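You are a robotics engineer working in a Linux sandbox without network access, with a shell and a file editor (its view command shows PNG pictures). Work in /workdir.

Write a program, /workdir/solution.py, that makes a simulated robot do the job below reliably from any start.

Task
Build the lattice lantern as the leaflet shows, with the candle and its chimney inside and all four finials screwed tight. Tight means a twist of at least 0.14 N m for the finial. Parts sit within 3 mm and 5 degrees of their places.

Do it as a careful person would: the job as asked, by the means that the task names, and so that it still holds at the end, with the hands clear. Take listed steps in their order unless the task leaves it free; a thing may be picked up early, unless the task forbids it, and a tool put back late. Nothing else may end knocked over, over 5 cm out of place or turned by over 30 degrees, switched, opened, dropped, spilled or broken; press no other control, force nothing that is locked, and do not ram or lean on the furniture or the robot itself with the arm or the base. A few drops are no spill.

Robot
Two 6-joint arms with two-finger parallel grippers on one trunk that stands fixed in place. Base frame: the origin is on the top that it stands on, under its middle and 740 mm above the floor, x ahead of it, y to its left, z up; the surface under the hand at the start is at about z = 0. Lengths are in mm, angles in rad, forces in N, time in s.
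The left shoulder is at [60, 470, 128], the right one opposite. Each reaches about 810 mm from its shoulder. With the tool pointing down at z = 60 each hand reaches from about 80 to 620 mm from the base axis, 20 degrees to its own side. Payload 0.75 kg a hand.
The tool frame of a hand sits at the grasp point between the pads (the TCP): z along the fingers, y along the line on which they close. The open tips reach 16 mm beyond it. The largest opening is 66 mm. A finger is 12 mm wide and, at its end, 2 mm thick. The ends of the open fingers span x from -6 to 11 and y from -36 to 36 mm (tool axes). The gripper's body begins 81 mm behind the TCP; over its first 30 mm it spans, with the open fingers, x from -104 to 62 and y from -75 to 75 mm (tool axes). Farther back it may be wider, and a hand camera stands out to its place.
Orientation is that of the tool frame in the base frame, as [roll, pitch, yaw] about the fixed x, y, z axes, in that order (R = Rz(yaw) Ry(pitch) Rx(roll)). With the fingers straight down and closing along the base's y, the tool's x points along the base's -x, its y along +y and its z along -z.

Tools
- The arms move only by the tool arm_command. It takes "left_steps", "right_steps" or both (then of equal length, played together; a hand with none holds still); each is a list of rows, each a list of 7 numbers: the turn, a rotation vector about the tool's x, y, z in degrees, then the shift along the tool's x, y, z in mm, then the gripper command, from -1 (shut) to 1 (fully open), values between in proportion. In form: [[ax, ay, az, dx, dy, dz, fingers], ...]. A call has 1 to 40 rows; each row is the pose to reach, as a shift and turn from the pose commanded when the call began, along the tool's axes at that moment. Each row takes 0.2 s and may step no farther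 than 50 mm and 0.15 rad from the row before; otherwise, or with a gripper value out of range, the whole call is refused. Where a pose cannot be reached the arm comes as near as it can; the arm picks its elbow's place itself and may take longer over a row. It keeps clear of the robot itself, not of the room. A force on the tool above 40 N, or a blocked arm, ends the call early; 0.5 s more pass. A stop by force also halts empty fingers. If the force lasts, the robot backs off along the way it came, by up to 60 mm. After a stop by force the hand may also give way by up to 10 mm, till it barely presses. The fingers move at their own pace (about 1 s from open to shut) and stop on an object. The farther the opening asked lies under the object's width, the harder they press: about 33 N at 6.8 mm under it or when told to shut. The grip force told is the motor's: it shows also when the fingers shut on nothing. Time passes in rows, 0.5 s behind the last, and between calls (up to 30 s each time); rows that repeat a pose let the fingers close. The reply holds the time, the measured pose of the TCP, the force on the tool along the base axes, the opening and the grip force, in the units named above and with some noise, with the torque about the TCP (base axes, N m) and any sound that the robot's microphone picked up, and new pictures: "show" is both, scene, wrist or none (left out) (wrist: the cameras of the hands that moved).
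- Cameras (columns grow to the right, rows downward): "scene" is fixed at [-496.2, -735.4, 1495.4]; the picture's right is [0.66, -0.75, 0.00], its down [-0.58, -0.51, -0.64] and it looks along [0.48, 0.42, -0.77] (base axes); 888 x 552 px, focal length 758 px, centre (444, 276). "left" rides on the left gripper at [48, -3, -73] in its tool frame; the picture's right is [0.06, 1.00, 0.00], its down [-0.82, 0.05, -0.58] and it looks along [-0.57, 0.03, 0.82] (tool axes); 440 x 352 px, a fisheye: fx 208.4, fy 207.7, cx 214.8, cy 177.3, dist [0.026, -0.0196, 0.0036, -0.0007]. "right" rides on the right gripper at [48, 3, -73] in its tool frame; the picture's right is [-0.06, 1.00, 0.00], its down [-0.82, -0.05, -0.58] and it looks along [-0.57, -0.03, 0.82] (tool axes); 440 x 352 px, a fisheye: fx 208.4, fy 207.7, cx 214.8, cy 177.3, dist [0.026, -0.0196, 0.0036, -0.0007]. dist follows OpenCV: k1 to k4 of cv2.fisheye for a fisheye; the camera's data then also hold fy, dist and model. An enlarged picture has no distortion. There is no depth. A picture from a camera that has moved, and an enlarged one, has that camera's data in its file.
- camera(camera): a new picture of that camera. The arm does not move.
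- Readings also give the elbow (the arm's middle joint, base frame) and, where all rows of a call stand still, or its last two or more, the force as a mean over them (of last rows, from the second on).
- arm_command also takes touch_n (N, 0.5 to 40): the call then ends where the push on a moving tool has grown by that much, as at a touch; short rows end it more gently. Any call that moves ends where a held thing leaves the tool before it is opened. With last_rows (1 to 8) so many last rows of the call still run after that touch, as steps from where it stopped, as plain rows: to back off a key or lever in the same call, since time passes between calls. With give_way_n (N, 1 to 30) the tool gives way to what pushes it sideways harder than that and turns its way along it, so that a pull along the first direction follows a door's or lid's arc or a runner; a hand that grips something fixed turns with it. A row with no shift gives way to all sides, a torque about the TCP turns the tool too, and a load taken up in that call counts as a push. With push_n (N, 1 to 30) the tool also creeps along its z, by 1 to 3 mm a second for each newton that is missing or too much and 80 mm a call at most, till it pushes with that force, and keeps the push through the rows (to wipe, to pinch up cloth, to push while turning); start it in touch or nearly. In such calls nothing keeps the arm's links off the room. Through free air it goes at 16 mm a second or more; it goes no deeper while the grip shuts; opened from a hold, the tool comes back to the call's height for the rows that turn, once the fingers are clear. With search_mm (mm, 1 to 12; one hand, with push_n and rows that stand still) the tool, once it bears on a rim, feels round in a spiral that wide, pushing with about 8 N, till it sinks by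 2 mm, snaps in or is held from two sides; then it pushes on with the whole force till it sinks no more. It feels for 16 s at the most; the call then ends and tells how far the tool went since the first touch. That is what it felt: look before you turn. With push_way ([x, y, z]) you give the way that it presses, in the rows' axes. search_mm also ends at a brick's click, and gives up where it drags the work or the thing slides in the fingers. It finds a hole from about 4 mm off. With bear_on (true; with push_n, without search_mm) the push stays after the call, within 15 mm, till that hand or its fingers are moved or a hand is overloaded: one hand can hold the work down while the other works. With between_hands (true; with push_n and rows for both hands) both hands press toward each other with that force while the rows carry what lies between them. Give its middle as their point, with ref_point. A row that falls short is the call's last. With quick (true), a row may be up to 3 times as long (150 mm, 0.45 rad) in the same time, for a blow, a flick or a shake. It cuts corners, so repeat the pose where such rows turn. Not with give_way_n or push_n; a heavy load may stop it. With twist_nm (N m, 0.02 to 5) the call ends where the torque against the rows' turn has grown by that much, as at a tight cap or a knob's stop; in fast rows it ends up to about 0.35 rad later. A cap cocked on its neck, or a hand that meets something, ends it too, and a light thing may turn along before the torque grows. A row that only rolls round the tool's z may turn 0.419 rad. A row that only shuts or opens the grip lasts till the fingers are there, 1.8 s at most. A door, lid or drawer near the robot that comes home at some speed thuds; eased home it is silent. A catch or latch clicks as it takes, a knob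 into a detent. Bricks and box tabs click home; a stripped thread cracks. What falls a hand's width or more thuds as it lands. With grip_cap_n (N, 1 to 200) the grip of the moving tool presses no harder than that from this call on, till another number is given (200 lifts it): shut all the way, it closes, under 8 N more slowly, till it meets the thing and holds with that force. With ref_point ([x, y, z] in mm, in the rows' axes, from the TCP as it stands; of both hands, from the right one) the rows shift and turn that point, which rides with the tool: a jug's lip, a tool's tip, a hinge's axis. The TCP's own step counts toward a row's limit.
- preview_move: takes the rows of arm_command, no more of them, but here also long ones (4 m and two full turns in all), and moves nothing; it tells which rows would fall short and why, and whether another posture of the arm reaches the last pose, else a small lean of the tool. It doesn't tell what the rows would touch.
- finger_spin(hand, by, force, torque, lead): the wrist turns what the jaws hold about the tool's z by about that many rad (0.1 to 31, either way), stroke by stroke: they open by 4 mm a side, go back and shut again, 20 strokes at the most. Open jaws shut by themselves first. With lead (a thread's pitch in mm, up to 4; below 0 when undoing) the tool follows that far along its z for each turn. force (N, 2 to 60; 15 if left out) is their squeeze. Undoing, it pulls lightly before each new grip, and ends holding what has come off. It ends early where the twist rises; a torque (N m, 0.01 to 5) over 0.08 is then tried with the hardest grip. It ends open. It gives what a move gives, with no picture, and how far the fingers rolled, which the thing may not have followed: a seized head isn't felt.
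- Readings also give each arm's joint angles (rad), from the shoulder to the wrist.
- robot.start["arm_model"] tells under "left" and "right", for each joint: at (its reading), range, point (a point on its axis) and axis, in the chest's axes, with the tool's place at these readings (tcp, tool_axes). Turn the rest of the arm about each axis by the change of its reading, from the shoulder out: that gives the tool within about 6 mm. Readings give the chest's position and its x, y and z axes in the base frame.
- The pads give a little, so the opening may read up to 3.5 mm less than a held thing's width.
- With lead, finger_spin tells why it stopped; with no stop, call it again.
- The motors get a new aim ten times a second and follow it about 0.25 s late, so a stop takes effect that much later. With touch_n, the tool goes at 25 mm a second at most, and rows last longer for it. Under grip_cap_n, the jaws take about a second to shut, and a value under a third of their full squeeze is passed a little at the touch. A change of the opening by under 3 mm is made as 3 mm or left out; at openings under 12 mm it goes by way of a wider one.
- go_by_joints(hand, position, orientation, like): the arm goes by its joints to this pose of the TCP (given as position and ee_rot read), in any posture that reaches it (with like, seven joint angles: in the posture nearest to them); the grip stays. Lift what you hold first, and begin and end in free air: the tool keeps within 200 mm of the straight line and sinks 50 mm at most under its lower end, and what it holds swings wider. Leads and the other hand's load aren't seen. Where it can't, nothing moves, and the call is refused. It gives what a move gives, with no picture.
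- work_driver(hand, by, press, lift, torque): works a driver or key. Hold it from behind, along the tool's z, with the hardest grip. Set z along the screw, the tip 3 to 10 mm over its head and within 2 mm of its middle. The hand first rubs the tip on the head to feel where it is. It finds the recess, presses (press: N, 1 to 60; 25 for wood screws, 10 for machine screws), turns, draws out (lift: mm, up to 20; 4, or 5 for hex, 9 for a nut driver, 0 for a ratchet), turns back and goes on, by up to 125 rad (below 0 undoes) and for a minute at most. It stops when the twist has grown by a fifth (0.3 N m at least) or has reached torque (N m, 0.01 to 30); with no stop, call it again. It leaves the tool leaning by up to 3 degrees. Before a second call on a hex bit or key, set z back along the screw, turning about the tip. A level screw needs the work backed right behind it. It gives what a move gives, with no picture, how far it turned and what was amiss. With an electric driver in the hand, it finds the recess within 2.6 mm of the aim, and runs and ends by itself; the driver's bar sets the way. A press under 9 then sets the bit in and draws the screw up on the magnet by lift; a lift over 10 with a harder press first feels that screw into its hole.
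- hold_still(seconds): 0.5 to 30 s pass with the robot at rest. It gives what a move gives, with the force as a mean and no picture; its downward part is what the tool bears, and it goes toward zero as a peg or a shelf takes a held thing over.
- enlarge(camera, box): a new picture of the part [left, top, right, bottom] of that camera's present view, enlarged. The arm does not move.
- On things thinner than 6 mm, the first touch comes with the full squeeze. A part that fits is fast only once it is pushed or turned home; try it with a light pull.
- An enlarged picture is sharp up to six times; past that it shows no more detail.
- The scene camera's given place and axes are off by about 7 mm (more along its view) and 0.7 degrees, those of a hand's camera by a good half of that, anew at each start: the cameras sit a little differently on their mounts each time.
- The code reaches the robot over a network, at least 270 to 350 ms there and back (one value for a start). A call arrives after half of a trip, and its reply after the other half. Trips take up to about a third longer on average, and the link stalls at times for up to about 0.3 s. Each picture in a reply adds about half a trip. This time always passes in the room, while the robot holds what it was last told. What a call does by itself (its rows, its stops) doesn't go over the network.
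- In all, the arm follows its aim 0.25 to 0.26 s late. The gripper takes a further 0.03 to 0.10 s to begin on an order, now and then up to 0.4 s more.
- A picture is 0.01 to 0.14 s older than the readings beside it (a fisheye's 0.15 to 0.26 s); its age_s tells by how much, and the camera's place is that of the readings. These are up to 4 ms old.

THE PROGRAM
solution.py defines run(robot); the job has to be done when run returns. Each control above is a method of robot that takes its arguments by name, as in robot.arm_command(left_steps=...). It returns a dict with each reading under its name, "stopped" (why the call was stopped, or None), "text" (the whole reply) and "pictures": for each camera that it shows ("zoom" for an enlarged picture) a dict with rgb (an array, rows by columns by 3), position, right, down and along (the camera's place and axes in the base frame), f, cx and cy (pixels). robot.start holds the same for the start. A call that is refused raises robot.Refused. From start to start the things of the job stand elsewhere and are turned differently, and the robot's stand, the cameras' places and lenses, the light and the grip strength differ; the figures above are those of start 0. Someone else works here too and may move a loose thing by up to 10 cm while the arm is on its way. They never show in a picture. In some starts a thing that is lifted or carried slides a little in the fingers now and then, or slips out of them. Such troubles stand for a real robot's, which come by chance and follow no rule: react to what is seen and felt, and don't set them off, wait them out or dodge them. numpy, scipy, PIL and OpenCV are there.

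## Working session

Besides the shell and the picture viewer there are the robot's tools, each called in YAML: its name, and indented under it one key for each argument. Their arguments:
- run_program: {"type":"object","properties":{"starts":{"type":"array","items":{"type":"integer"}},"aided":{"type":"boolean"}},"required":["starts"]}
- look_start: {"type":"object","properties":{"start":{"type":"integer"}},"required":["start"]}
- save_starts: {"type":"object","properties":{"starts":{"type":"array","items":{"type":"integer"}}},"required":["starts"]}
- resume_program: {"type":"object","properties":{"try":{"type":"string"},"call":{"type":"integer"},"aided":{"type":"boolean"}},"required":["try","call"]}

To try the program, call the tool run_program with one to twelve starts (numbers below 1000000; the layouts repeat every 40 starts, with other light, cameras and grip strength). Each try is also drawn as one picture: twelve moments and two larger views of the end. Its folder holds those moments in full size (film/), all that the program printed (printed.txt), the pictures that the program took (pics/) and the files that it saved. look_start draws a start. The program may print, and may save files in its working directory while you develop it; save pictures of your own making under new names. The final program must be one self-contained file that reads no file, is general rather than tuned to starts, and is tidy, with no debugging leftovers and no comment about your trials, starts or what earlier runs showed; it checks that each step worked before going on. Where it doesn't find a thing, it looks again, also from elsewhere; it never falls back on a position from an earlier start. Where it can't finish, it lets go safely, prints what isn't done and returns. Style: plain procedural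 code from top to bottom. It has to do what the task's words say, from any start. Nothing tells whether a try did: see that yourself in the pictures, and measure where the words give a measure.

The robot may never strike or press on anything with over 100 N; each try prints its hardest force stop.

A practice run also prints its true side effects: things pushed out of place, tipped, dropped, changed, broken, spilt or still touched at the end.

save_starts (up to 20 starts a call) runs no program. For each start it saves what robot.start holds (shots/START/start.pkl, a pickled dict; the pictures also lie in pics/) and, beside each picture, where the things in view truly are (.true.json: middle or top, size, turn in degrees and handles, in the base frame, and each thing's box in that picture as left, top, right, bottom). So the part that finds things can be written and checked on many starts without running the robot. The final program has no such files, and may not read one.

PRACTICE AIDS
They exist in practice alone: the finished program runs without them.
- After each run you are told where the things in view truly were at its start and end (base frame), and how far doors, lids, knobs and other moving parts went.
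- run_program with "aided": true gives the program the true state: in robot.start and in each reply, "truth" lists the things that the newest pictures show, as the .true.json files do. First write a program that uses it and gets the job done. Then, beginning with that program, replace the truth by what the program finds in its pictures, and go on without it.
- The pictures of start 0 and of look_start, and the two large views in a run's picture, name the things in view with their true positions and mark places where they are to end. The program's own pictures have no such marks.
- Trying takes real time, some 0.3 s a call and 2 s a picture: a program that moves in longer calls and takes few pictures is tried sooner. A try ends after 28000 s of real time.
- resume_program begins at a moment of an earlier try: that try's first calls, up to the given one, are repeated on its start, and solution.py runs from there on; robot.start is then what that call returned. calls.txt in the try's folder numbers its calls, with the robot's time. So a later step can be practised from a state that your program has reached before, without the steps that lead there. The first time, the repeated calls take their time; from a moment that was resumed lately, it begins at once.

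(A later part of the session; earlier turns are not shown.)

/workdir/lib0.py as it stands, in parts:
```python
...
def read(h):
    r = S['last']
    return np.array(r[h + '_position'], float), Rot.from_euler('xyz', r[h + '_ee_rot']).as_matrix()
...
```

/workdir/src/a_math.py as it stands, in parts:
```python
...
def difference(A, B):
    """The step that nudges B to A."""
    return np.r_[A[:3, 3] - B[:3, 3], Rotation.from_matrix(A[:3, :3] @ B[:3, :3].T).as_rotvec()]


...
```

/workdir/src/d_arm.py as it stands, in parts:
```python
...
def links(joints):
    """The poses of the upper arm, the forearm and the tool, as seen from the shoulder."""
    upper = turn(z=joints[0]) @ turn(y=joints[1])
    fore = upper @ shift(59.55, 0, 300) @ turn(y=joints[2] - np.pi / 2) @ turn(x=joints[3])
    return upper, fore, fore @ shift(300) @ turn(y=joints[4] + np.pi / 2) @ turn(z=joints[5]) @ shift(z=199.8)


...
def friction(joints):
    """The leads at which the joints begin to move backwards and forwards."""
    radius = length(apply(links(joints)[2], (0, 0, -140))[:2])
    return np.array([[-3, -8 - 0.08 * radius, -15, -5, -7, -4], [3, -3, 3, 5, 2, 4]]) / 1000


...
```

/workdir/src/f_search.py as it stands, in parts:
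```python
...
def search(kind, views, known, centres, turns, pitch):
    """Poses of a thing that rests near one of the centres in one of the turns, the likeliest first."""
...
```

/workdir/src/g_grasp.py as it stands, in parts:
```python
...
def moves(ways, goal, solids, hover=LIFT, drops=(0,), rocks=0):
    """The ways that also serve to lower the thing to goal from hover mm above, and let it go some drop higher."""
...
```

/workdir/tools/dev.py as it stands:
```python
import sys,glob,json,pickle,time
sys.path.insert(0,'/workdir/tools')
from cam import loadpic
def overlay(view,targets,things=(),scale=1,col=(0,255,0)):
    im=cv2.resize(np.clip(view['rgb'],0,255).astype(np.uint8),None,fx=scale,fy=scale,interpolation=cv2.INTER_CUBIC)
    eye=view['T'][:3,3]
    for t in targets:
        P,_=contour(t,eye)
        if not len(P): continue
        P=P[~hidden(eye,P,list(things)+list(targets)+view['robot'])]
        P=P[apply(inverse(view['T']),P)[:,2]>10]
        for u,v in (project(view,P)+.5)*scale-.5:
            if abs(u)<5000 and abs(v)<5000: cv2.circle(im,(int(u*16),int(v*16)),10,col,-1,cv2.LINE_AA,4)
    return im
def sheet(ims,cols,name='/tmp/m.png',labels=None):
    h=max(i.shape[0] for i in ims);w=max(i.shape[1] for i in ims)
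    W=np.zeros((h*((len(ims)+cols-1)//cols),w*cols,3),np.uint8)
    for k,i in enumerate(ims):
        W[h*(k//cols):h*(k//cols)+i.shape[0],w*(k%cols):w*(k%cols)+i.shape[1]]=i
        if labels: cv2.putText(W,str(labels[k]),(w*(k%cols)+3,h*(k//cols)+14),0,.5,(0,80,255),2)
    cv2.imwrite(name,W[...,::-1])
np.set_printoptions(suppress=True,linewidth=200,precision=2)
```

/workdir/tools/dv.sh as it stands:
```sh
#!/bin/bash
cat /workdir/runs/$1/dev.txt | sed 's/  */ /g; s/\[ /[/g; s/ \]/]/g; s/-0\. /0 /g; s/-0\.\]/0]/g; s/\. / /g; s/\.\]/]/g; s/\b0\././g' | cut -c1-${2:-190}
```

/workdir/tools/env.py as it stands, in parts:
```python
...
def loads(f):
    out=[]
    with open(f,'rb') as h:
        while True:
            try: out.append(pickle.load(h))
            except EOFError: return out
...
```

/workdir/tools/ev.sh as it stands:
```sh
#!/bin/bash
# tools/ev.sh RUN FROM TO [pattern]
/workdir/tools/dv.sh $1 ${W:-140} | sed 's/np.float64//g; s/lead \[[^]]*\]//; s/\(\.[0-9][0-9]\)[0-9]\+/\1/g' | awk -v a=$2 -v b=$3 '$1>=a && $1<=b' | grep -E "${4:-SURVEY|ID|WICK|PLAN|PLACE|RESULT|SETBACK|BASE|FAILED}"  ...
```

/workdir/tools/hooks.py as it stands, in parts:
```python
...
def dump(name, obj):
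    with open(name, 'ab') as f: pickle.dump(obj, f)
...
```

View /tmp/m.png

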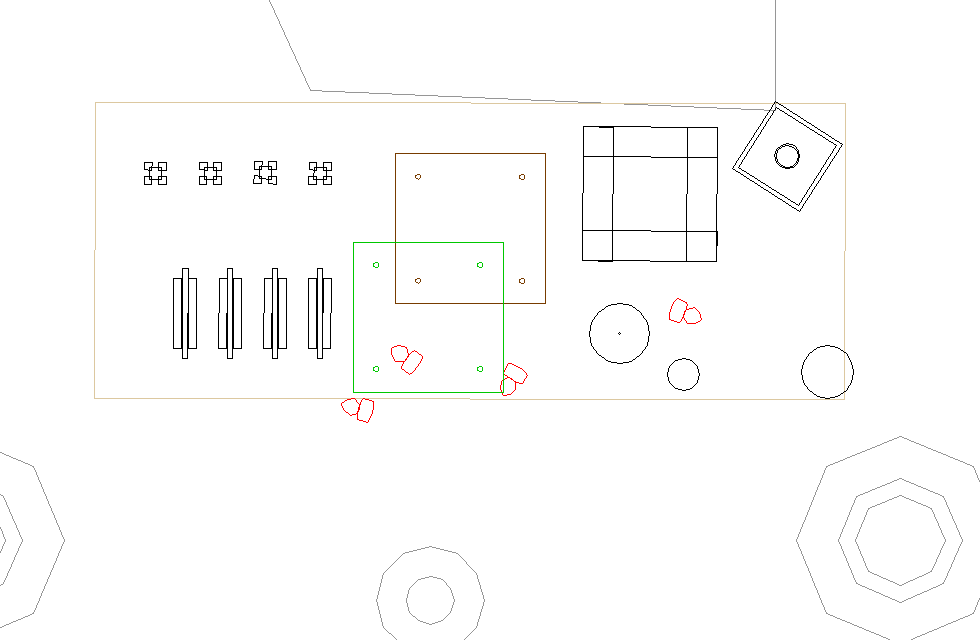

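```bash
cd /workdir && python3 - <<'E'
import re,glob,collections
import numpy as np
num=lambda s:np.array(s.split(),float)
for r in (0,3,5,9,14,20,8,1):
    L=open(f'/workdir/runs/025_start{r}/dev.txt').read().split('\n'); last=None; out=[]
    for i,l in enumerate(L):
        m=re.search(r'PLAN (\w+) (\w+) tilt (\S+)',l)
        if m: kind,hand,tilt=m[1],m[2],m[3]
        if 'sway' in l and 'servo' in L[i-1]:
            rad=np.array([.43,.9*(1 if hand=='right' else -1)]); tan=rad[::-1]*[1,-1]
            s=''
            for x in L[i-3:i+2]:
                m=re.search(r'(servo|sway) .*?\[(.*?)\]',x)
                if m: e=num(m[2]); s+=' %s(%4.1f %4.1f %4.1f)'%(m[1][1],-e[:2]@rad,-e[:2]@tan,-e[2])
            print(r,kind[:4],hand[0],tilt,s)
E
for s in 0 3 14; do tools/ev.sh 025_start$s 0 5000 "RESULT finial|twist (stop|on)| H [67] " | cut -c1-60 | tr '\n' ';'; echo; done
```

```text
0 pane l 30  e(-0.2  1.1  2.2) e( 2.6  0.3  3.6) e( 2.8  0.4  4.0) w( 1.9  1.4  5.7) w( 0.9  0.7  5.8)
0 fini r 0  e( 0.3  0.5  2.8) e( 0.2  0.0  3.0) e( 0.4 -0.2  2.1) w( 0.1  0.0  2.3)
3 post l 25  e( 0.2 -0.7  1.3) e( 1.0 -0.1  3.4) e( 1.3 -0.2  3.8) w( 0.1 -0.3  0.3)
3 pane l 30  e(-0.5  0.2  0.8) e( 0.1 -0.0  1.8) e(-0.7 -0.1  2.0) w(-0.3 -0.1 -4.6)
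3 pane l 30  e( 2.5 -0.9  1.7) e( 2.8 -1.1  3.9) e( 1.8 -1.6  3.9) w( 0.9 -1.9  6.1) w( 0.5 -1.5  6.2)
3 pane l 30  e( 1.4  0.6  1.8) e( 2.1  0.5  3.7) e( 2.2  0.6  4.0) w( 0.1 -0.6  6.4) w( 0.7  0.2 -4.4)
5 cand l -10  e( 2.9 -0.5  2.4) e( 2.3 -0.7  2.5) e( 2.5 -0.4  3.8) w( 1.4  0.0  3.6) w( 0.7 -0.0  3.3)
5 post l 45  e( 0.1  0.2  1.6) e(-0.2  0.1  3.5) e(-0.2 -0.4  2.0) w(-1.8 -0.1  1.3)
5 post l 35  e( 0.8 -0.4  1.9) e( 0.7 -0.5  4.0) e( 0.5 -0.2  4.1) w(-1.2  0.3  5.2) w( 0.1  0.4 -3.4)
5 pane l 60  e( 1.1  0.1  4.0) e( 1.0 -0.3  1.8) e( 0.7 -0.1  3.6) w(-0.5  0.8  6.1) w( 2.0 -3.1  5.9)
5 pane l -20  e(-0.2 -0.2  2.8) e( 0.8 -0.3  4.0) e(-0.0  0.3  0.3) w(-1.2  0.1 -2.2)
5 fini r 0  e( 1.1 -0.4  3.6) e( 1.1 -0.5  2.6) e( 1.6 -0.6  4.0) w( 1.7 -0.6  6.6) w( 1.9 -0.7  6.4)
5 fini r 0  e( 2.1 -1.2  3.1) e( 2.0 -1.3  2.9) e( 1.9 -1.3  4.1) w( 0.8 -0.6  6.5) w( 0.9 -0.4  1.7)
5 hood r 30  e( 1.5 -1.0  3.5) e( 2.5 -0.8  3.6) e( 2.9 -0.8  3.9) w( 1.7 -1.3  7.2) w( 2.3 -1.2  7.0)
5 hood r 30  e( 1.0 -0.2  2.3) e( 2.0 -0.7  3.1) e( 2.0 -0.7  4.0) w( 2.0 -1.4  7.3) w( 2.6 -1.7  6.9)
5 hood r 30  e( 1.4  0.6  1.6) e( 1.5  0.5  3.7) e( 1.4  0.4  4.0) w( 2.3 -0.8  7.4) w( 2.4 -0.9  7.4)
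5 hood r 30  e( 0.6  0.8  2.0) e( 1.1  0.8  3.8) e( 1.1  0.8  3.9) w( 1.8  0.0  7.3) w( 2.6 -0.3  7.1)
5 hood r 30  e( 1.1 -1.5  1.8) e( 1.4 -2.1  3.1) e( 1.3 -2.1  4.2) w( 1.7 -2.6  7.2) w( 2.4 -2.1  7.1)
5 hood r 30  e( 1.1  0.8  3.3) e( 1.1  0.8  4.0) e( 1.2  0.6  3.9) w( 1.9 -0.8  7.4) w( 2.3 -1.2  7.5)
5 hood r 30  e( 1.3 -0.8  3.3) e( 1.4 -0.7  4.0) e( 1.4 -0.9  3.8) w( 2.0 -1.6  7.5) w( 2.3 -1.7  7.4)
5 hood r 30  e( 1.7  0.3  3.6) e( 1.6  0.4  3.9) e( 1.7  0.4  4.0) w( 2.0  0.0  8.7) w( 2.7 -0.2  8.5)
5 hood r 30  e( 0.9 -0.6  1.8) e( 1.2 -0.5  3.8) e( 1.2 -1.0  4.1) w( 1.4 -0.9  7.2) w( 2.4 -1.4  7.6)
5 hood r 30  e( 1.3  0.2  2.5) e( 1.6  0.3  4.0) e( 1.6  0.1  3.9) w( 1.3 -0.4  6.9) w( 2.0 -0.9  7.1)
5 hood r 30  e( 1.1  0.7  3.3) e( 1.3  0.0  4.1) e( 1.3  0.0  4.0) w( 1.4 -0.0  7.1) w( 1.9 -0.2  7.1)
5 hood r 30  e( 1.3  0.8  1.5) e( 2.0 -0.1  3.7) e( 2.1 -0.2  3.9) w( 1.7 -0.8  7.1) w( 2.2 -1.0  7.1)
5 hood r 30  e( 1.1 -0.6  3.2) e( 0.9 -0.7  4.0) e( 0.8 -0.6  4.0) w( 1.0 -1.0  7.0) w( 3.1 -1.5  7.1)
5 hood r 30  e( 1.3 -0.2  1.8) e( 1.3 -0.3  3.8) e( 1.2 -0.2  3.9) w( 2.1 -0.7  7.3) w( 2.0 -0.9  7.2)
5 hood r 30  e( 1.2  0.4  3.0) e( 1.2  0.3  4.0) e( 1.2  0.3  4.0) w( 1.7 -0.3  7.4) w( 2.7 -0.5  7.2)
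5 hood r 30  e( 1.7 -0.4  2.5) e( 1.7 -0.2  3.9) e( 0.7 -0.2  3.7) w( 1.6 -0.8  7.1) w( 2.3 -0.8  7.2)
5 hood r 30  e( 0.7 -0.1  3.5) e( 1.8 -0.4  3.9) e( 1.8 -0.5  3.9) w( 2.1 -0.8  7.0) w( 2.1 -1.2  7.0)
5 hood r 30  e( 1.2  0.4  1.8) e( 1.3  0.5  2.6) e( 1.6  0.7  3.9) w( 1.5 -0.4  7.3) w( 2.1 -1.1  7.1)
5 hood r 30  e( 1.7  0.7  3.6) e( 1.6  0.6  3.7) e( 1.4  0.3  4.1) w( 2.4  0.2  7.4) w( 2.3 -0.4  7.4)
5 hood r 30  e( 0.8 -0.7  3.2) e( 0.8 -0.6  4.0) e( 1.2 -0.5  4.0) w( 2.0 -1.1  7.1) w( 2.3 -1.2  7.0)
5 hood r 30  e( 0.9 -1.2  1.0) e( 0.8 -1.4  3.9) e( 0.7 -1.8  2.8) w( 0.7 -2.1  7.3) w( 3.2 -2.0  7.3)
5 hood r 30  e( 1.7  0.3  3.7) e( 1.7  0.2  3.7) e( 1.7  0.2  4.0) w( 2.6 -0.1  7.3) w( 2.2 -0.9  7.2)
5 hood r 30  e( 1.1  0.0  1.5) e( 1.2 -0.1  3.7) e( 1.3 -0.2  4.0) w( 2.2 -1.0  7.7) w( 2.0 -1.3  7.5)
5 hood r 30  e( 1.9  0.9  2.9) e( 2.0  0.4  3.8) e( 2.2  0.0  3.6) w( 2.5 -0.8  7.3) w( 2.0 -1.7  7.2)
5 hood r 30  e( 1.2 -1.4  2.8) e( 1.4 -1.2  4.0) e( 1.5 -1.3  3.9) w( 3.3 -2.4  8.3) w( 3.0 -2.5  8.3)
5 hood r 30  e( 1.4 -1.1  4.6) e( 1.4 -1.1  4.0) e( 1.4 -1.1  4.0) w( 2.7 -1.3  8.2) w( 3.3 -1.1  8.3)
5 hood r 30  e( 0.7 -1.2  4.0) e( 1.4 -1.1  3.8) e( 1.7 -0.8  3.9) w( 2.7 -1.1  8.8) w( 2.7 -1.4  8.6)
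5 hood r 30  e( 1.1 -1.3  4.0) e( 1.2 -1.1  4.0) e( 1.5 -0.6  4.1) w( 3.5 -1.0  8.4) w( 3.3 -1.2  8.3)
5 hood r 30  e( 1.3 -1.9  4.1) e( 1.3 -1.9  3.8) e( 1.4 -1.9  4.0) w( 2.8 -1.6  9.1) w( 3.5 -2.8  7.9)
5 hood r 30  e( 1.5 -1.2  2.9) e( 1.6 -1.5  4.0) e( 1.8 -1.4  4.0) w( 2.4 -2.5  7.7) w( 3.5 -2.3  8.0)
5 hood r 30  e( 1.6 -0.3  4.0) e( 1.9 -0.2  3.9) e( 1.9 -0.4  4.2) w( 3.1 -1.6  7.9) w( 2.8 -2.4  8.2)
5 hood r 30  e( 0.9 -0.4  4.0) e( 1.3 -0.4  4.1) e( 1.8 -0.9  3.8) w( 2.5 -1.3  8.2) w( 3.4 -1.5  8.3)
9 cand r -10  e( 2.6  0.3  1.7) e( 2.2  0.3  3.8) e( 1.4  0.3  3.4) w( 0.3  0.3  2.1) w(-0.1  0.2  1.3)
9 chim r 20  e( 0.0 -0.1  0.9) e( 0.3  0.1  1.3) e( 2.3  0.8  3.5) w( 1.1 -0.2  1.5)
9 post l 15  e( 0.8  1.5  0.9) e( 0.7  1.5  4.0) e( 0.6  1.3  4.0) w(-0.1 -2.3  4.7) w( 0.1 -1.4 -3.7)
9 pane l -70  e( 0.8  0.3  1.2) e( 0.1 -0.0  1.3) e( 0.0 -0.1  1.6) w( 0.5  0.4 -1.4)
9 pane l 70  e(-1.4 -1.8  0.3) e(-1.2 -1.7  3.7) e(-0.4 -1.6  3.8) w( 0.4 -2.5  5.2) w( 0.1 -2.7  5.0)
9 pane l 70  e(-0.1 -0.8  3.1) e( 0.1 -0.7  3.2) e( 0.2 -0.8  4.0) w(-1.3 -1.7  5.9) w( 1.4 -2.2  5.9)
9 pane l 70  e( 0.2 -1.3  2.0) e( 0.6 -2.2  3.9) e( 0.9 -2.0  4.0) w(-0.5 -1.6  6.0) w( 0.9 -0.6  5.7)
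9 pane l 70  e(-1.0 -2.6  0.7) e(-0.7 -2.9  2.6) e( 0.1 -2.7  4.0) w(-2.7  1.3  4.7) w( 0.8 -2.5  4.4)
14 pane l 60  e(-0.2 -0.5  2.8) e( 1.4  0.3  2.7) e( 1.2 -0.1  4.1) w(-0.3 -0.3  2.4) w( 0.1  0.3 -6.0)
14 pane l 20  e( 0.2  0.4  1.9) e( 0.5  0.6  4.1) e( 0.5  0.7  4.0) w( 0.3 -0.5  5.3) w(-0.3 -0.3 -6.3)
14 pane l 30  e( 0.5  0.5  2.1) e( 1.2  0.2  3.7) e( 1.3 -1.8  2.6) w(-0.5 -1.6  0.8)
20 chim r 20  e( 0.7 -1.1  1.4) e( 2.2  0.3  3.3) e( 2.2  1.4  3.2) w( 2.4  1.4  4.4) w( 0.9  0.7  3.9)
20 chim r 20  e(-0.3  0.1 -0.3) e(-0.1  0.4  1.7) e( 2.3  1.0  4.1) w( 2.3  0.8  3.7) w( 1.5  0.4  3.2)
20 post l 30  e( 1.8 -1.1  2.2) e( 1.9 -1.1  3.9) e(-0.3  0.3 -0.1) w(-0.2  0.5 -4.6)
20 pane l 30  e( 1.6 -0.2  3.0) e( 2.8 -1.1  3.0) e( 2.6 -1.7  3.9) w( 1.0 -2.3  5.7) w( 1.2 -1.8  5.7)
1 post l 45  e( 1.2 -2.2  1.6) e( 0.2 -2.1  4.1) e( 0.4 -2.1  3.9) w(-0.6 -1.2  6.1) w( 3.2 -0.0  5.8)
1 post l 35  e( 1.9 -3.8  0.7) e( 0.7 -3.9  4.1) e( 0.7 -4.0  4.0) w( 2.2 -2.5  6.1) w( 1.7 -2.0  6.1)
1 post l 35  e( 1.6 -3.2  1.9) e( 1.6 -3.1  4.0) e( 1.3 -3.2  3.9) w(-2.7 -3.5  6.0) w( 4.1 -0.9  5.7)
1 post l 35  e( 1.3 -1.5  0.3) e( 1.3 -1.4  4.0) e( 1.2 -1.6  3.9) w(-1.1 -1.4  5.7) w( 1.8 -0.8  5.6)
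1 post l 10  e( 1.1 -3.8  1.6) e( 1.0 -3.9  3.5) e( 1.0 -3.8  4.0) w(-0.2 -3.6  5.3) w( 0.7 -3.3  5.6)
1 post l 10  e(-0.3 -2.7  1.6) e(-0.1 -2.6  3.6) e(-0.7 -2.7  3.9) w( 0.5 -2.4  5.6) w( 0.5 -2.3  5.6)
1 pane l -70  e(-1.0  1.4  2.2) e( 0.6  0.3  3.5) e( 0.8  0.1  3.7) w(-2.6 -0.9 -20.7)
1 pane l 30  e( 0.2 -3.2  1.6) e( 0.4 -3.1  4.6) e(-0.2 -2.1  3.4) w( 1.6 -1.0  5.6) w( 2.1 -0.1  5.4)
1 pane l 30  e( 1.0 -1.5  1.8) e( 0.7 -1.1  3.7) e( 0.4 -1.3  4.4) w(-0.5  1.5  6.2) w(-1.5  1.0 -10.7)
1 pane l -20  e( 0.9 -3.8  2.2) e( 1.1 -3.6  3.7) e( 1.6 -2.7  3.9) w( 0.6 -1.0  5.6) w( 1.7 -1.7  5.6)
1 pane l -20  e( 1.1 -1.9  2.4) e( 0.6 -2.2  3.5) e( 1.1 -0.0  3.0) w( 1.8  1.4  3.7) w( 1.3  2.7  2.8)
1 fini l 0  e( 0.8 -0.8  3.7) e( 0.4 -0.8  3.8) e( 0.2 -0.7  3.9) w(-0.1 -0.4  7.0) w(-0.7 -0.2  5.7)
1 fini l 0  e( 0.6 -1.2  2.7) e(-0.1 -0.9  3.2) e(-0.3 -0.9  4.0) w(-0.5 -0.7  5.7) w(-0.6 -0.4  5.6)
1 fini l 0  e( 0.3 -0.3  1.5) e( 0.0 -0.3  3.6) e(-0.1 -0.3  3.9) w( 0.0 -0.1  5.2) w( 0.4 -0.0  5.2)
1 fini l 0  e( 0.1  0.0  1.1) e(-0.5  0.1  3.1) e(-0.5 -0.2  3.7) w(-0.4 -0.2  5.0) w( 1.0 -0.3  4.8)
779 H 6 .6 yaw -2.6 [278.67 7.59];795 twist stop .15 j -1.15 lead .01 19.5 ;796 twist on .17 j -1.13 lead .01 19.5 ;797 twist on .15 j -1.11 lead .01 19.5 ;798 twist on .15 j -1.09 lead .01 19.5 ;799 twist on .16 j -1.07 lead .01 19.5 ;800 twist on .16 j -1.05 lead .01 19.5 ;801 twist on .20 j -1.03 lead .01 19.5 ;802 twist on .20 j -1.01 lead .01 19.5 ;803 twist on .18 j -.99 lead .02 19.5 ;804 twist on .19 j -.97 lead .01 19.5 ;805 twist on .19 j -.95 lead .02 19.5 ;806 twist on .21 j -.93 lead .01 19.5 ;807 twist on .22 j -.91 lead .02 19.5 ;808 twist on .23 j -.90 lead .02 19.5 ;809 twist on .25 j -.87 lead .02 19.8 ;815 RESULT finial [.49 -.43 .04 0 -.22 .06] [(.59), (.59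)];877 RESULT finial [2.1 1.88 6.71 .17 -.3 .27] [(.05), (.12)];1035 H 6 -.1 yaw -4.4 [277.27 6.51];1040 twist stop -.07 j -1.24 lead .00 19.8 ;1041 twist on .25 j -1.24 lead .01 19.8 ;1047 RESULT finial [.19 .03 -.23 .05 -.41 -.24] [(.58), (.57;1129 H 6 -.2 yaw -3.8 [275.5 3.94];1131 twist stop -.09 j -1.18 lead .00 19.8 ;1132 twist on .22 j -1.18 lead .02 19.5 ;1133 twist on .27 j -1.16 lead .02 19.8 ;1139 RESULT finial [.3 0 -.01 -.02 -.05 .13] [(.57), (.57)];1236 H 6 .4 yaw -4.4 [278.44 2.19];1242 twist stop .01 j -.77 lead .00 19.8 ;1243 twist on .20 j -.77 lead .02 19.8 ;1244 twist on .30 j -.76 lead .02 19.8 ;1251 RESULT finial [.36 -.05 -.43 .14 .15 -.13] [(.53), (.53;
810 H 6 -.1 yaw 3.0 [285.32 6.37];826 twist stop .18 j -1.15 lead .01 19.6 ;827 twist on .21 j -1.13 lead .01 19.6 ;828 twist on .18 j -1.11 lead .01 19.6 ;829 twist on .19 j -1.09 lead .02 19.6 ;830 twist on .20 j -1.07 lead .01 19.6 ;831 twist on .21 j -1.05 lead .01 19.6 ;832 twist on .23 j -1.03 lead .01 19.6 ;833 twist on .28 j -1.01 lead .01 19.6 ;839 RESULT finial [.46 -.32 .04 -.17 .12 -.56] [(.58), (.59);951 H 6 .4 yaw 1.9 [280.2 10.44];957 twist stop -.16 j -1.27 lead .00 19.6 ;958 twist on .13 j -1.27 lead .02 19.6 ;959 twist on .20 j -1.26 lead .02 19.6 ;960 twist on .20 j -1.24 lead .02 19.6 ;961 twist on .23 j -1.22 lead .02 19.6 ;962 twist on .25 j -1.20 lead .02 19.6 ;968 RESULT finial [.45 -.01 .29 -.08 .2 -.03] [(.62), (.62)];1104 H 6 .3 yaw 2.3 [278.29 5.99];1110 twist stop -.12 j -.89 lead .00 19.6 ;1111 twist on .21 j -.88 lead .01 19.6 ;1112 twist on .27 j -.87 lead .02 19.6 ;1118 RESULT finial [.4 -.25 .08 -.08 -.18 -.26] [(.59), (.59;1226 H 6 2.0 yaw .1 [276.1 1.56];1232 twist stop -.06 j -1.14 lead .00 20.0 ;1233 twist on .25 j -1.14 lead .01 20.0 ;1239 RESULT finial [.24 .08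 -.17 .12 .44 .83] [(.59), (.6)];
772 H 6 -.1 yaw -1.9 [289.88 .58];786 twist stop .14 j -1.29 lead .01 19.4 ;787 twist on .13 j -1.26 lead .01 19.4 ;788 twist on .09 j -1.24 lead .01 19.4 ;789 twist on .09 j -1.22 lead .01 19.4 ;790 twist on .16 j -1.20 lead .01 19.4 ;791 twist on .14 j -1.19 lead .01 19.4 ;792 twist on .17 j -1.16 lead .01 19.4 ;793 twist on .18 j -1.14 lead .01 19.4 ;794 twist on .15 j -1.12 lead .01 19.4 ;795 twist on .18 j -1.11 lead .01 19.4 ;796 twist on .17 j -1.09 lead .02 19.4 ;797 twist on .18 j -1.07 lead .01 19.4 ;798 twist on .21 j -1.05 lead .02 19.6 ;799 twist on .23 j -1.03 lead .01 19.6 ;800 twist on .26 j -1.01 lead .02 19.6 ;806 RESULT finial [.08 -.24 -.18 .01 -.02 .22] [(.56), (.56);904 H 6 -.1 yaw -.6 [289.84 -3.24];910 twist stop -.15 j -1.51 lead .00 19.4 ;911 twist on .12 j -1.51 lead .02 19.4 ;912 twist on .24 j -1.49 lead .02 19.4 ;918 RESULT finial [.42 .59 -.33 .02 -.64 -.35] [(.56), (.56);1026 H 6 -.1 yaw -.2 [289.43 -4.47];1032 twist stop -.07 j -1.14 lead .00 19.7 ;1033 twist on .19 j -1.14 lead .02 19.6 ;1034 twist on .29 j -1.12 lead .02 19.7 ;1040 RESULT finial [.57 -.22 -.24 .16 -.44 .39] [(.52), (.52;
```

```bash
cd /workdir && cat > /tmp/t.py <<'E'
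exec(open('/workdir/tools/env.py').read())
D=[]
for r in (0,3,5,9,14,20,8,1):
    M=loads(f'/workdir/runs/025_start{r}/moves.pkl')
    sv={int(l.split()[0]) for l in open(f'/workdir/runs/025_start{r}/dev.txt') if ' servo ' in l}
    for k,m in enumerate(M):
        if m['call'] in sv: m['run']=r; m['prev']=M[k-1]; D.append(m)
pickle.dump(D,open('/tmp/sv.pkl','wb'))
print(len(D))
q0,q1,c0=[np.array([m[k] for m in D])*1e3 for k in('q0','q1','c0')]; c1=np.array([m['rows'][-1] for m in D])*1e3
for j in range(6):
    e=c1[:,j]-q0[:,j]; d=q1[:,j]-q0[:,j]
    edges=np.percentile(e,np.linspace(0,100,13))
    print(j,' '.join('%.0f:%.1f(%.1f)'%(e[s].mean(),d[s].mean(),d[s].std()) for a,b in zip(edges,edges[1:]) for s in [(e>=a)&(e<=b)]))
run=np.array([m['run']*2+(m['hand']=='left') for m in D])
for j in range(5):
  for sg in(-1,1):
    print(j,sg,' '.join('%5.1f'%np.mean((c1-q1)[s,j]) if s.sum()>8 else '    -' for r in np.unique(run) for s in [(run==r)&(sg*(q1-q0)[:,j]>1)&(sg*(c1-c0)[:,j]>0)]),'sd %.1f'%np.std((c1-q1)[(sg*(q1-q0)[:,j]>1)&(sg*(c1-c0)[:,j]>0),j]))
E
python3 /tmp/t.py
```

```text
2211Traceback (most recent call last):
  File "/tmp/t.py", line 10, in <module>
    q0,q1,c0=[np.array([m[k] for m in D])*1e3 for k in('q0','q1','c0')]; c1=np.array([m['rows'][-1] for m in D])*1e3
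                                                                                      ~~~~~~~~~^^^^
IndexError: list index out of range
```

```bash
cd /workdir && sed -i "s/if m\['call'\] in sv:/if m['call'] in sv and m['n']:/" /tmp/t.py && python3 /tmp/t.py
```

```text
2190
0 -12:-0.4(1.6) -7:-1.0(2.0) -5:-1.1(1.8) -3:-1.0(1.4) -2:-0.5(1.4) -1:-0.3(1.0) 0:-0.2(1.2) 1:0.2(1.1) 3:0.4(1.0) 4:0.9(1.2) 6:1.0(1.9) 9:0.7(1.5)
1 -56:-3.7(8.0) -51:-1.1(2.2) -46:-1.5(2.3) -40:-0.8(1.9) -35:-0.4(1.4) -28:-0.1(1.7) -21:0.3(1.4) -14:0.2(1.4) -9:0.3(1.4) -6:0.6(1.7) -2:1.6(2.1) 4:4.1(4.1)
2 -26:-4.9(6.3) -20:-3.6(5.0) -15:-0.9(3.4) -10:-0.4(3.7) -5:0.6(3.5) -2:1.7(3.9) 1:2.3(4.2) 4:4.0(4.6) 7:5.4(4.5) 10:7.4(5.6) 13:8.1(5.1) 21:12.1(13.5)
3 -21:-1.0(4.2) -16:-0.2(3.8) -12:-1.5(4.6) -7:-2.1(3.2) -4:-0.8(3.9) -2:-0.1(2.8) -0:0.0(2.2) 2:0.4(1.6) 4:1.6(2.8) 7:1.6(4.1) 12:2.4(5.2) 21:2.6(7.1)
4 -23:-14.4(13.3) -15:-8.1(4.4) -11:-6.9(4.6) -9:-4.6(4.1) -6:-3.3(4.0) -4:-1.9(3.4) -1:-0.9(3.1) 2:-0.1(2.9) 5:1.3(3.6) 7:2.0(3.4) 10:3.7(4.2) 17:7.4(7.0)
5 -19:-6.1(9.8) -12:-4.5(5.5) -9:-3.8(5.5) -6:-2.8(4.5) -3:-1.7(3.7) -1:-0.7(2.7) 1:0.7(3.2) 4:0.9(2.7) 6:1.9(2.7) 8:2.4(3.4) 10:3.3(3.9) 15:4.5(5.1)
0 -1  -1.2  -1.8  -0.8  -6.6  -0.9  -3.0   1.7  -1.4     -  -2.5  -0.9  -1.7  -0.1  -1.7 sd 3.5
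0 1     -   1.9   2.0  -2.2   2.7   1.2   4.2   1.8     -     -   1.6   2.6   3.2   1.9 sd 3.9
1 -1     -     -     -     -     -     - -43.6     -     -     -     -     -     -     - sd 20.1
1 1 -10.1 -13.2  -9.5 -20.3  -7.8 -10.2 -32.1 -10.8     - -15.1  -6.6 -12.0  -7.7 -10.4 sd 14.5
2 -1 -13.7  -8.6 -11.8 -17.7 -12.6     -  -8.2 -10.5     -     - -12.6  -3.5 -15.4 -10.4 sd 7.2
2 1  -0.9  -0.7  -2.0 -13.2  -2.8   3.0   7.5   0.5   2.1   3.2  -1.2   5.0  -0.7   1.1 sd 7.9
3 -1  -3.7  -3.2  -4.9  12.4  -4.2  -1.4 -12.1  -2.6  -1.5  -2.8  -2.2  -0.4  -4.2  -2.2 sd 8.6
3 1   0.9   0.7  -2.4  13.2  -3.2   2.8 -17.0   2.0     -   4.7  -0.3   2.8  -1.7   0.5 sd 11.2
4 -1  -4.2  -1.9  -2.7   5.0  -3.9  -5.4  -6.0  -3.4  -3.8  -5.3  -3.3  -7.3  -4.1  -2.6 sd 5.7
4 1   3.0   1.9   4.0   8.6   2.3  -0.9   2.8   1.6     -     -   1.2  -0.2   3.7   3.1 sd 5.2
```

```bash
cd /workdir && cat > /tmp/t.py <<'E'
exec(open('/workdir/tools/env.py').read())
for r,h in ((1,'left'),(5,'right'),(14,'right'),(3,'right'),(0,'left')):
    M=[m for m in loads(f'/workdir/runs/025_start{r}/moves.pkl') if m['n'] and m['hand']==h]
    C=open(f'/workdir/runs/025_start{r}/calls.txt').read().split('\n')
    print(r,h,'fix:',[c.split()[0] for c in C if 'go_by' in c],'stops:',[(l.split()[0],l.split('hand)')[-1][:25]) for l in open(f'/workdir/runs/025_start{r}/dev.txt') if 'STOPPED' in l and h in l])
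    rows=[]
    for m in M:
        mid=friction(m['q1']).mean(0)
        d=difference(links(m['rows'][-1])[2],links(m['q1']+mid)[2]); R=links(m['q1'])[2][:3,:3]
        rows.append(np.r_[m['call'],(m['rows'][-1]-m['q1']-mid)*1e3,d[3:]*1e3,d[:3]])
    rows=np.array(rows)
    for c in np.array_split(rows,9): print('  ',int(c[0,0]),np.median(c[:,1:7],0).round().astype(int),np.median(c[:,7:10],0).round().astype(int),np.median(c[:,10:],0).round(1))
E
python3 /tmp/t.py; head -5 runs/025_start1/calls.txt
```

```text
1 left fix: ['1', '3', '233', '239', '245', '251', '257', '263', '269', '275', '1274', '1399', '1554'] stops: [('1259', ': the torque grew by the ')]
   2 [-2 -8 -6  2  3 -5] [-8 -4  1] [-1.4  0.4  4.3]
   371 [-11 -14 -11  21   6 -13] [-13 -18   2] [-3.2  1.3 12.5]
   508 [ -9   0 -14  18  10 -13] [  5 -15   4] [-1.5 -1.1  2.5]
   634 [-10 -16 -12  19   8 -15] [ -7 -19   5] [-2.4  0.5  9.9]
   759 [-8  2 -8 17 11 -9] [  5 -10   4] [-0.7  0.   1.8]
   909 [ -6 -17 -11  11   9  -9] [ -7 -16   4] [-1.1  0.8 10.2]
   1023 [ -4  -7 -13  13  10  -1] [ -1 -16  -2] [0.2 0.3 7.1]
   1128 [ -4 -10  -7  10   8  -5] [ -8 -16   2] [-0.6  0.6  7.2]
   1244 [ 1 11 -8  7  9 -4] [ 10 -12   5] [ 0.6  0.5 -1.3]
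5 right fix: ['1', '3', '684', '977'] stops: []
   2 [ 1 15  4  0  1  0] [-13   6   1] [-0.4 -0.4 -5.7]
   573 [ 1 -2  8 -3  3  0] [-3 -5  0] [-0.9 -2.5 -0.5]
   1035 [  1  -6   1 -12   3   3] [ -1 -13  -2] [-1.8 -2.6  3.1]
   1439 [  5  -6   1 -15   3   5] [ -5 -14  -1] [-1.6 -2.4  2.9]
   1755 [  6 -22   6 -18   1   6] [ -1 -17   0] [-1.4 -3.5  6.2]
   1890 [  6 -27   8 -17  -2   5] [  2 -20   0] [-1.5 -3.3  7.4]
   2030 [  6 -19   8 -17   1   4] [ -4 -16   1] [-1.3 -3.4  5.1]
   2163 [  4 -27   9 -19   1   5] [  1 -22   0] [-1.  -4.2  7.7]
   2302 [  4 -25  12 -21   0   5] [ -1 -20   0] [-1.6 -4.6  5.9]
14 right fix: ['1', '3', '919', '933', '1042'] stops: [('932', ': the held thing left the'), ('1032', ': the torque grew by the ')]
   4 [ 0 15  1 -1  2  1] [-8  2 -2] [ 0.2 -0.1 -3.8]
   128 [ 1 14  6 -1  1  0] [-15   2   0] [-0.4 -1.1 -7. ]
   183 [ 0 20  1  1  1 -2] [-17   9   1] [-0.9 -1.  -8.1]
   238 [ 0 16  2  0  1  1] [-11   8  -2] [-0.4 -0.4 -6.3]
   398 [-1 -2  5  2  0 -2] [-3  3  0] [-0.5 -0.9 -2.3]
   636 [-1  3  3  1  1  1] [-1  5 -1] [-0.5 -0.7 -2.2]
   934 [ 0 14  6  0  2  0] [ 0 20  1] [-3.  -0.4 -6.6]
   979 [-1 10  0  0  3  2] [-11   5  -2] [ 0.3  0.  -4.4]
   1022 [0 9 2 0 3 2] [-11  12   0] [-0.4 -0.1 -5.5]
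3 right fix: ['1', '3', '969', '1120', '1241'] stops: [('1110', ': the torque grew by the '), ('1232', ': the torque grew by the ')]
   4 [ 1 16  1  1  2  2] [-5  3 -2] [-0.8 -0.4 -4.3]
   145 [ 1 18  4  0  0  0] [-15   9   0] [-1.2 -0.2 -7.5]
   227 [ 0 -4  6  0 -2  2] [-1 -1 -1] [-0.6 -1.1 -1.6]
   646 [ 0 17  3 -2  2  1] [-17   2   0] [-0.5 -1.7 -6.3]
   855 [  2  13  -5 -10   6  10] [-14  -4   2] [ 0.9 -0.2 -1.2]
   1010 [  7  11 -12 -12   8   8] [-12  -8   0] [-0.5  1.  -0.7]
   1074 [  4  -4 -11  -9   8   6] [  2 -12  -1] [-0.1  0.2  6.1]
   1140 [ -1 -11   0   1   3  -1] [ 6 -3  0] [-0.  -0.8  5.2]
   1203 [ 0 -1  5  1  1  1] [-1  2 -1] [-0.5 -0.7 -0.4]
0 left fix: ['1', '3', '1048', '1141', '1253'] stops: [('1040', ': the torque grew by the ')]
   2 [-1 -2  4 -1  0 -1] [0 2 0] [-1.   0.1 -1.7]
   281 [ 0 -8  5 -5  0  1] [-5  0  0] [-1.1  0.7  2.9]
   390 [ 0 13  2  4  3  1] [13 -3  0] [ 0.1  0.6 -3.9]
   491 [ 0 -8  3 -2  3  1] [-7 -1  0] [-0.6  1.3  4.3]
   597 [ 0 13  1  0  4  1] [13  9  0] [-0.4  0.5 -6.1]
   711 [ -1 -18  -3  -1   7   5] [-12  -8  -6] [-1.6  1.5  9.7]
   777 [  0 -16   4  -4   1   6] [-12  -3  -7] [-1.8  1.2  6.9]
   853 [ 2 18  3  0  4  5] [10  8 -3] [-0.1  1.  -5.4]
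   982 [0 9 0 0 2 4] [13  6 -3] [-0.3 -0.1 -4.3]
1 1.0 s go_by_joints
2 4.3 s arm_command
3 5.4 s go_by_joints
4 8.2 s arm_command
5 13.8 s arm_command
```

```bash
cd /workdir && cat > /tmp/t.py <<'E'
import re,glob,collections
import numpy as np
np.set_printoptions(precision=2,suppress=True)
num=lambda s:np.array(s.split(),float)
Z={'cup':38,'candle':46,'chimney':52,'post':174,'panel':153,'frame':174,'finial':174,'hood':165}
R=collections.defaultdict(list)
for r,end in ((0,1040),(3,957),(5,680),(9,9999),(14,900),(20,9999),(8,9999),(1,230)):
    L=open(f'/workdir/runs/025_start{r}/dev.txt').read().split('\n'); held=False; kind=None
    for i,l in enumerate(L):
        if not l[:1].isdigit() or int(l.split()[0])>end: continue
        m=re.search(r'PLAN (\w+) (\w+) tilt (\S+)',l)
        if m: kind,hand,tilt=m[1],m[2],m[3]; seat='seat' in l
        if 'fingers' in l: held='(0,' in l
        if 'STOPPED' in l: break
        m=re.search(r'servo \[(.*?)\] z (\S+)',l)
        if m and held and kind and seat:
            e=num(m[1]); rad=np.array([.43,.9*(1 if hand=='right' else -1)]); tan=rad[::-1]*[1,-1]
            tgt=round(float(m[2])+e[2]-Z[kind])
            R[tgt].append([-e[:2]@rad,-e[:2]@tan,-e[2]])
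for t in sorted(R,reverse=True):
    a=np.array(R[t])
    if len(a)>20: print(t,len(a),a.mean(0),a.std(0),'corr rad,z %.2f'%np.corrcoef(a[:,0],a[:,2])[0,1])
E
python3 /tmp/t.py
```

```text
3 324 [-0.17 -0.02  0.24] [0.9  0.82 1.63] corr rad,z 0.35
0 85 [ 0.14 -0.16  1.01] [1.   0.7  1.55] corr rad,z 0.37
-2 68 [ 0.05 -0.11  1.02] [0.74 0.64 1.11] corr rad,z 0.40
-4 104 [ 0.24 -0.15  1.35] [0.93 0.72 1.78] corr rad,z 0.56
```

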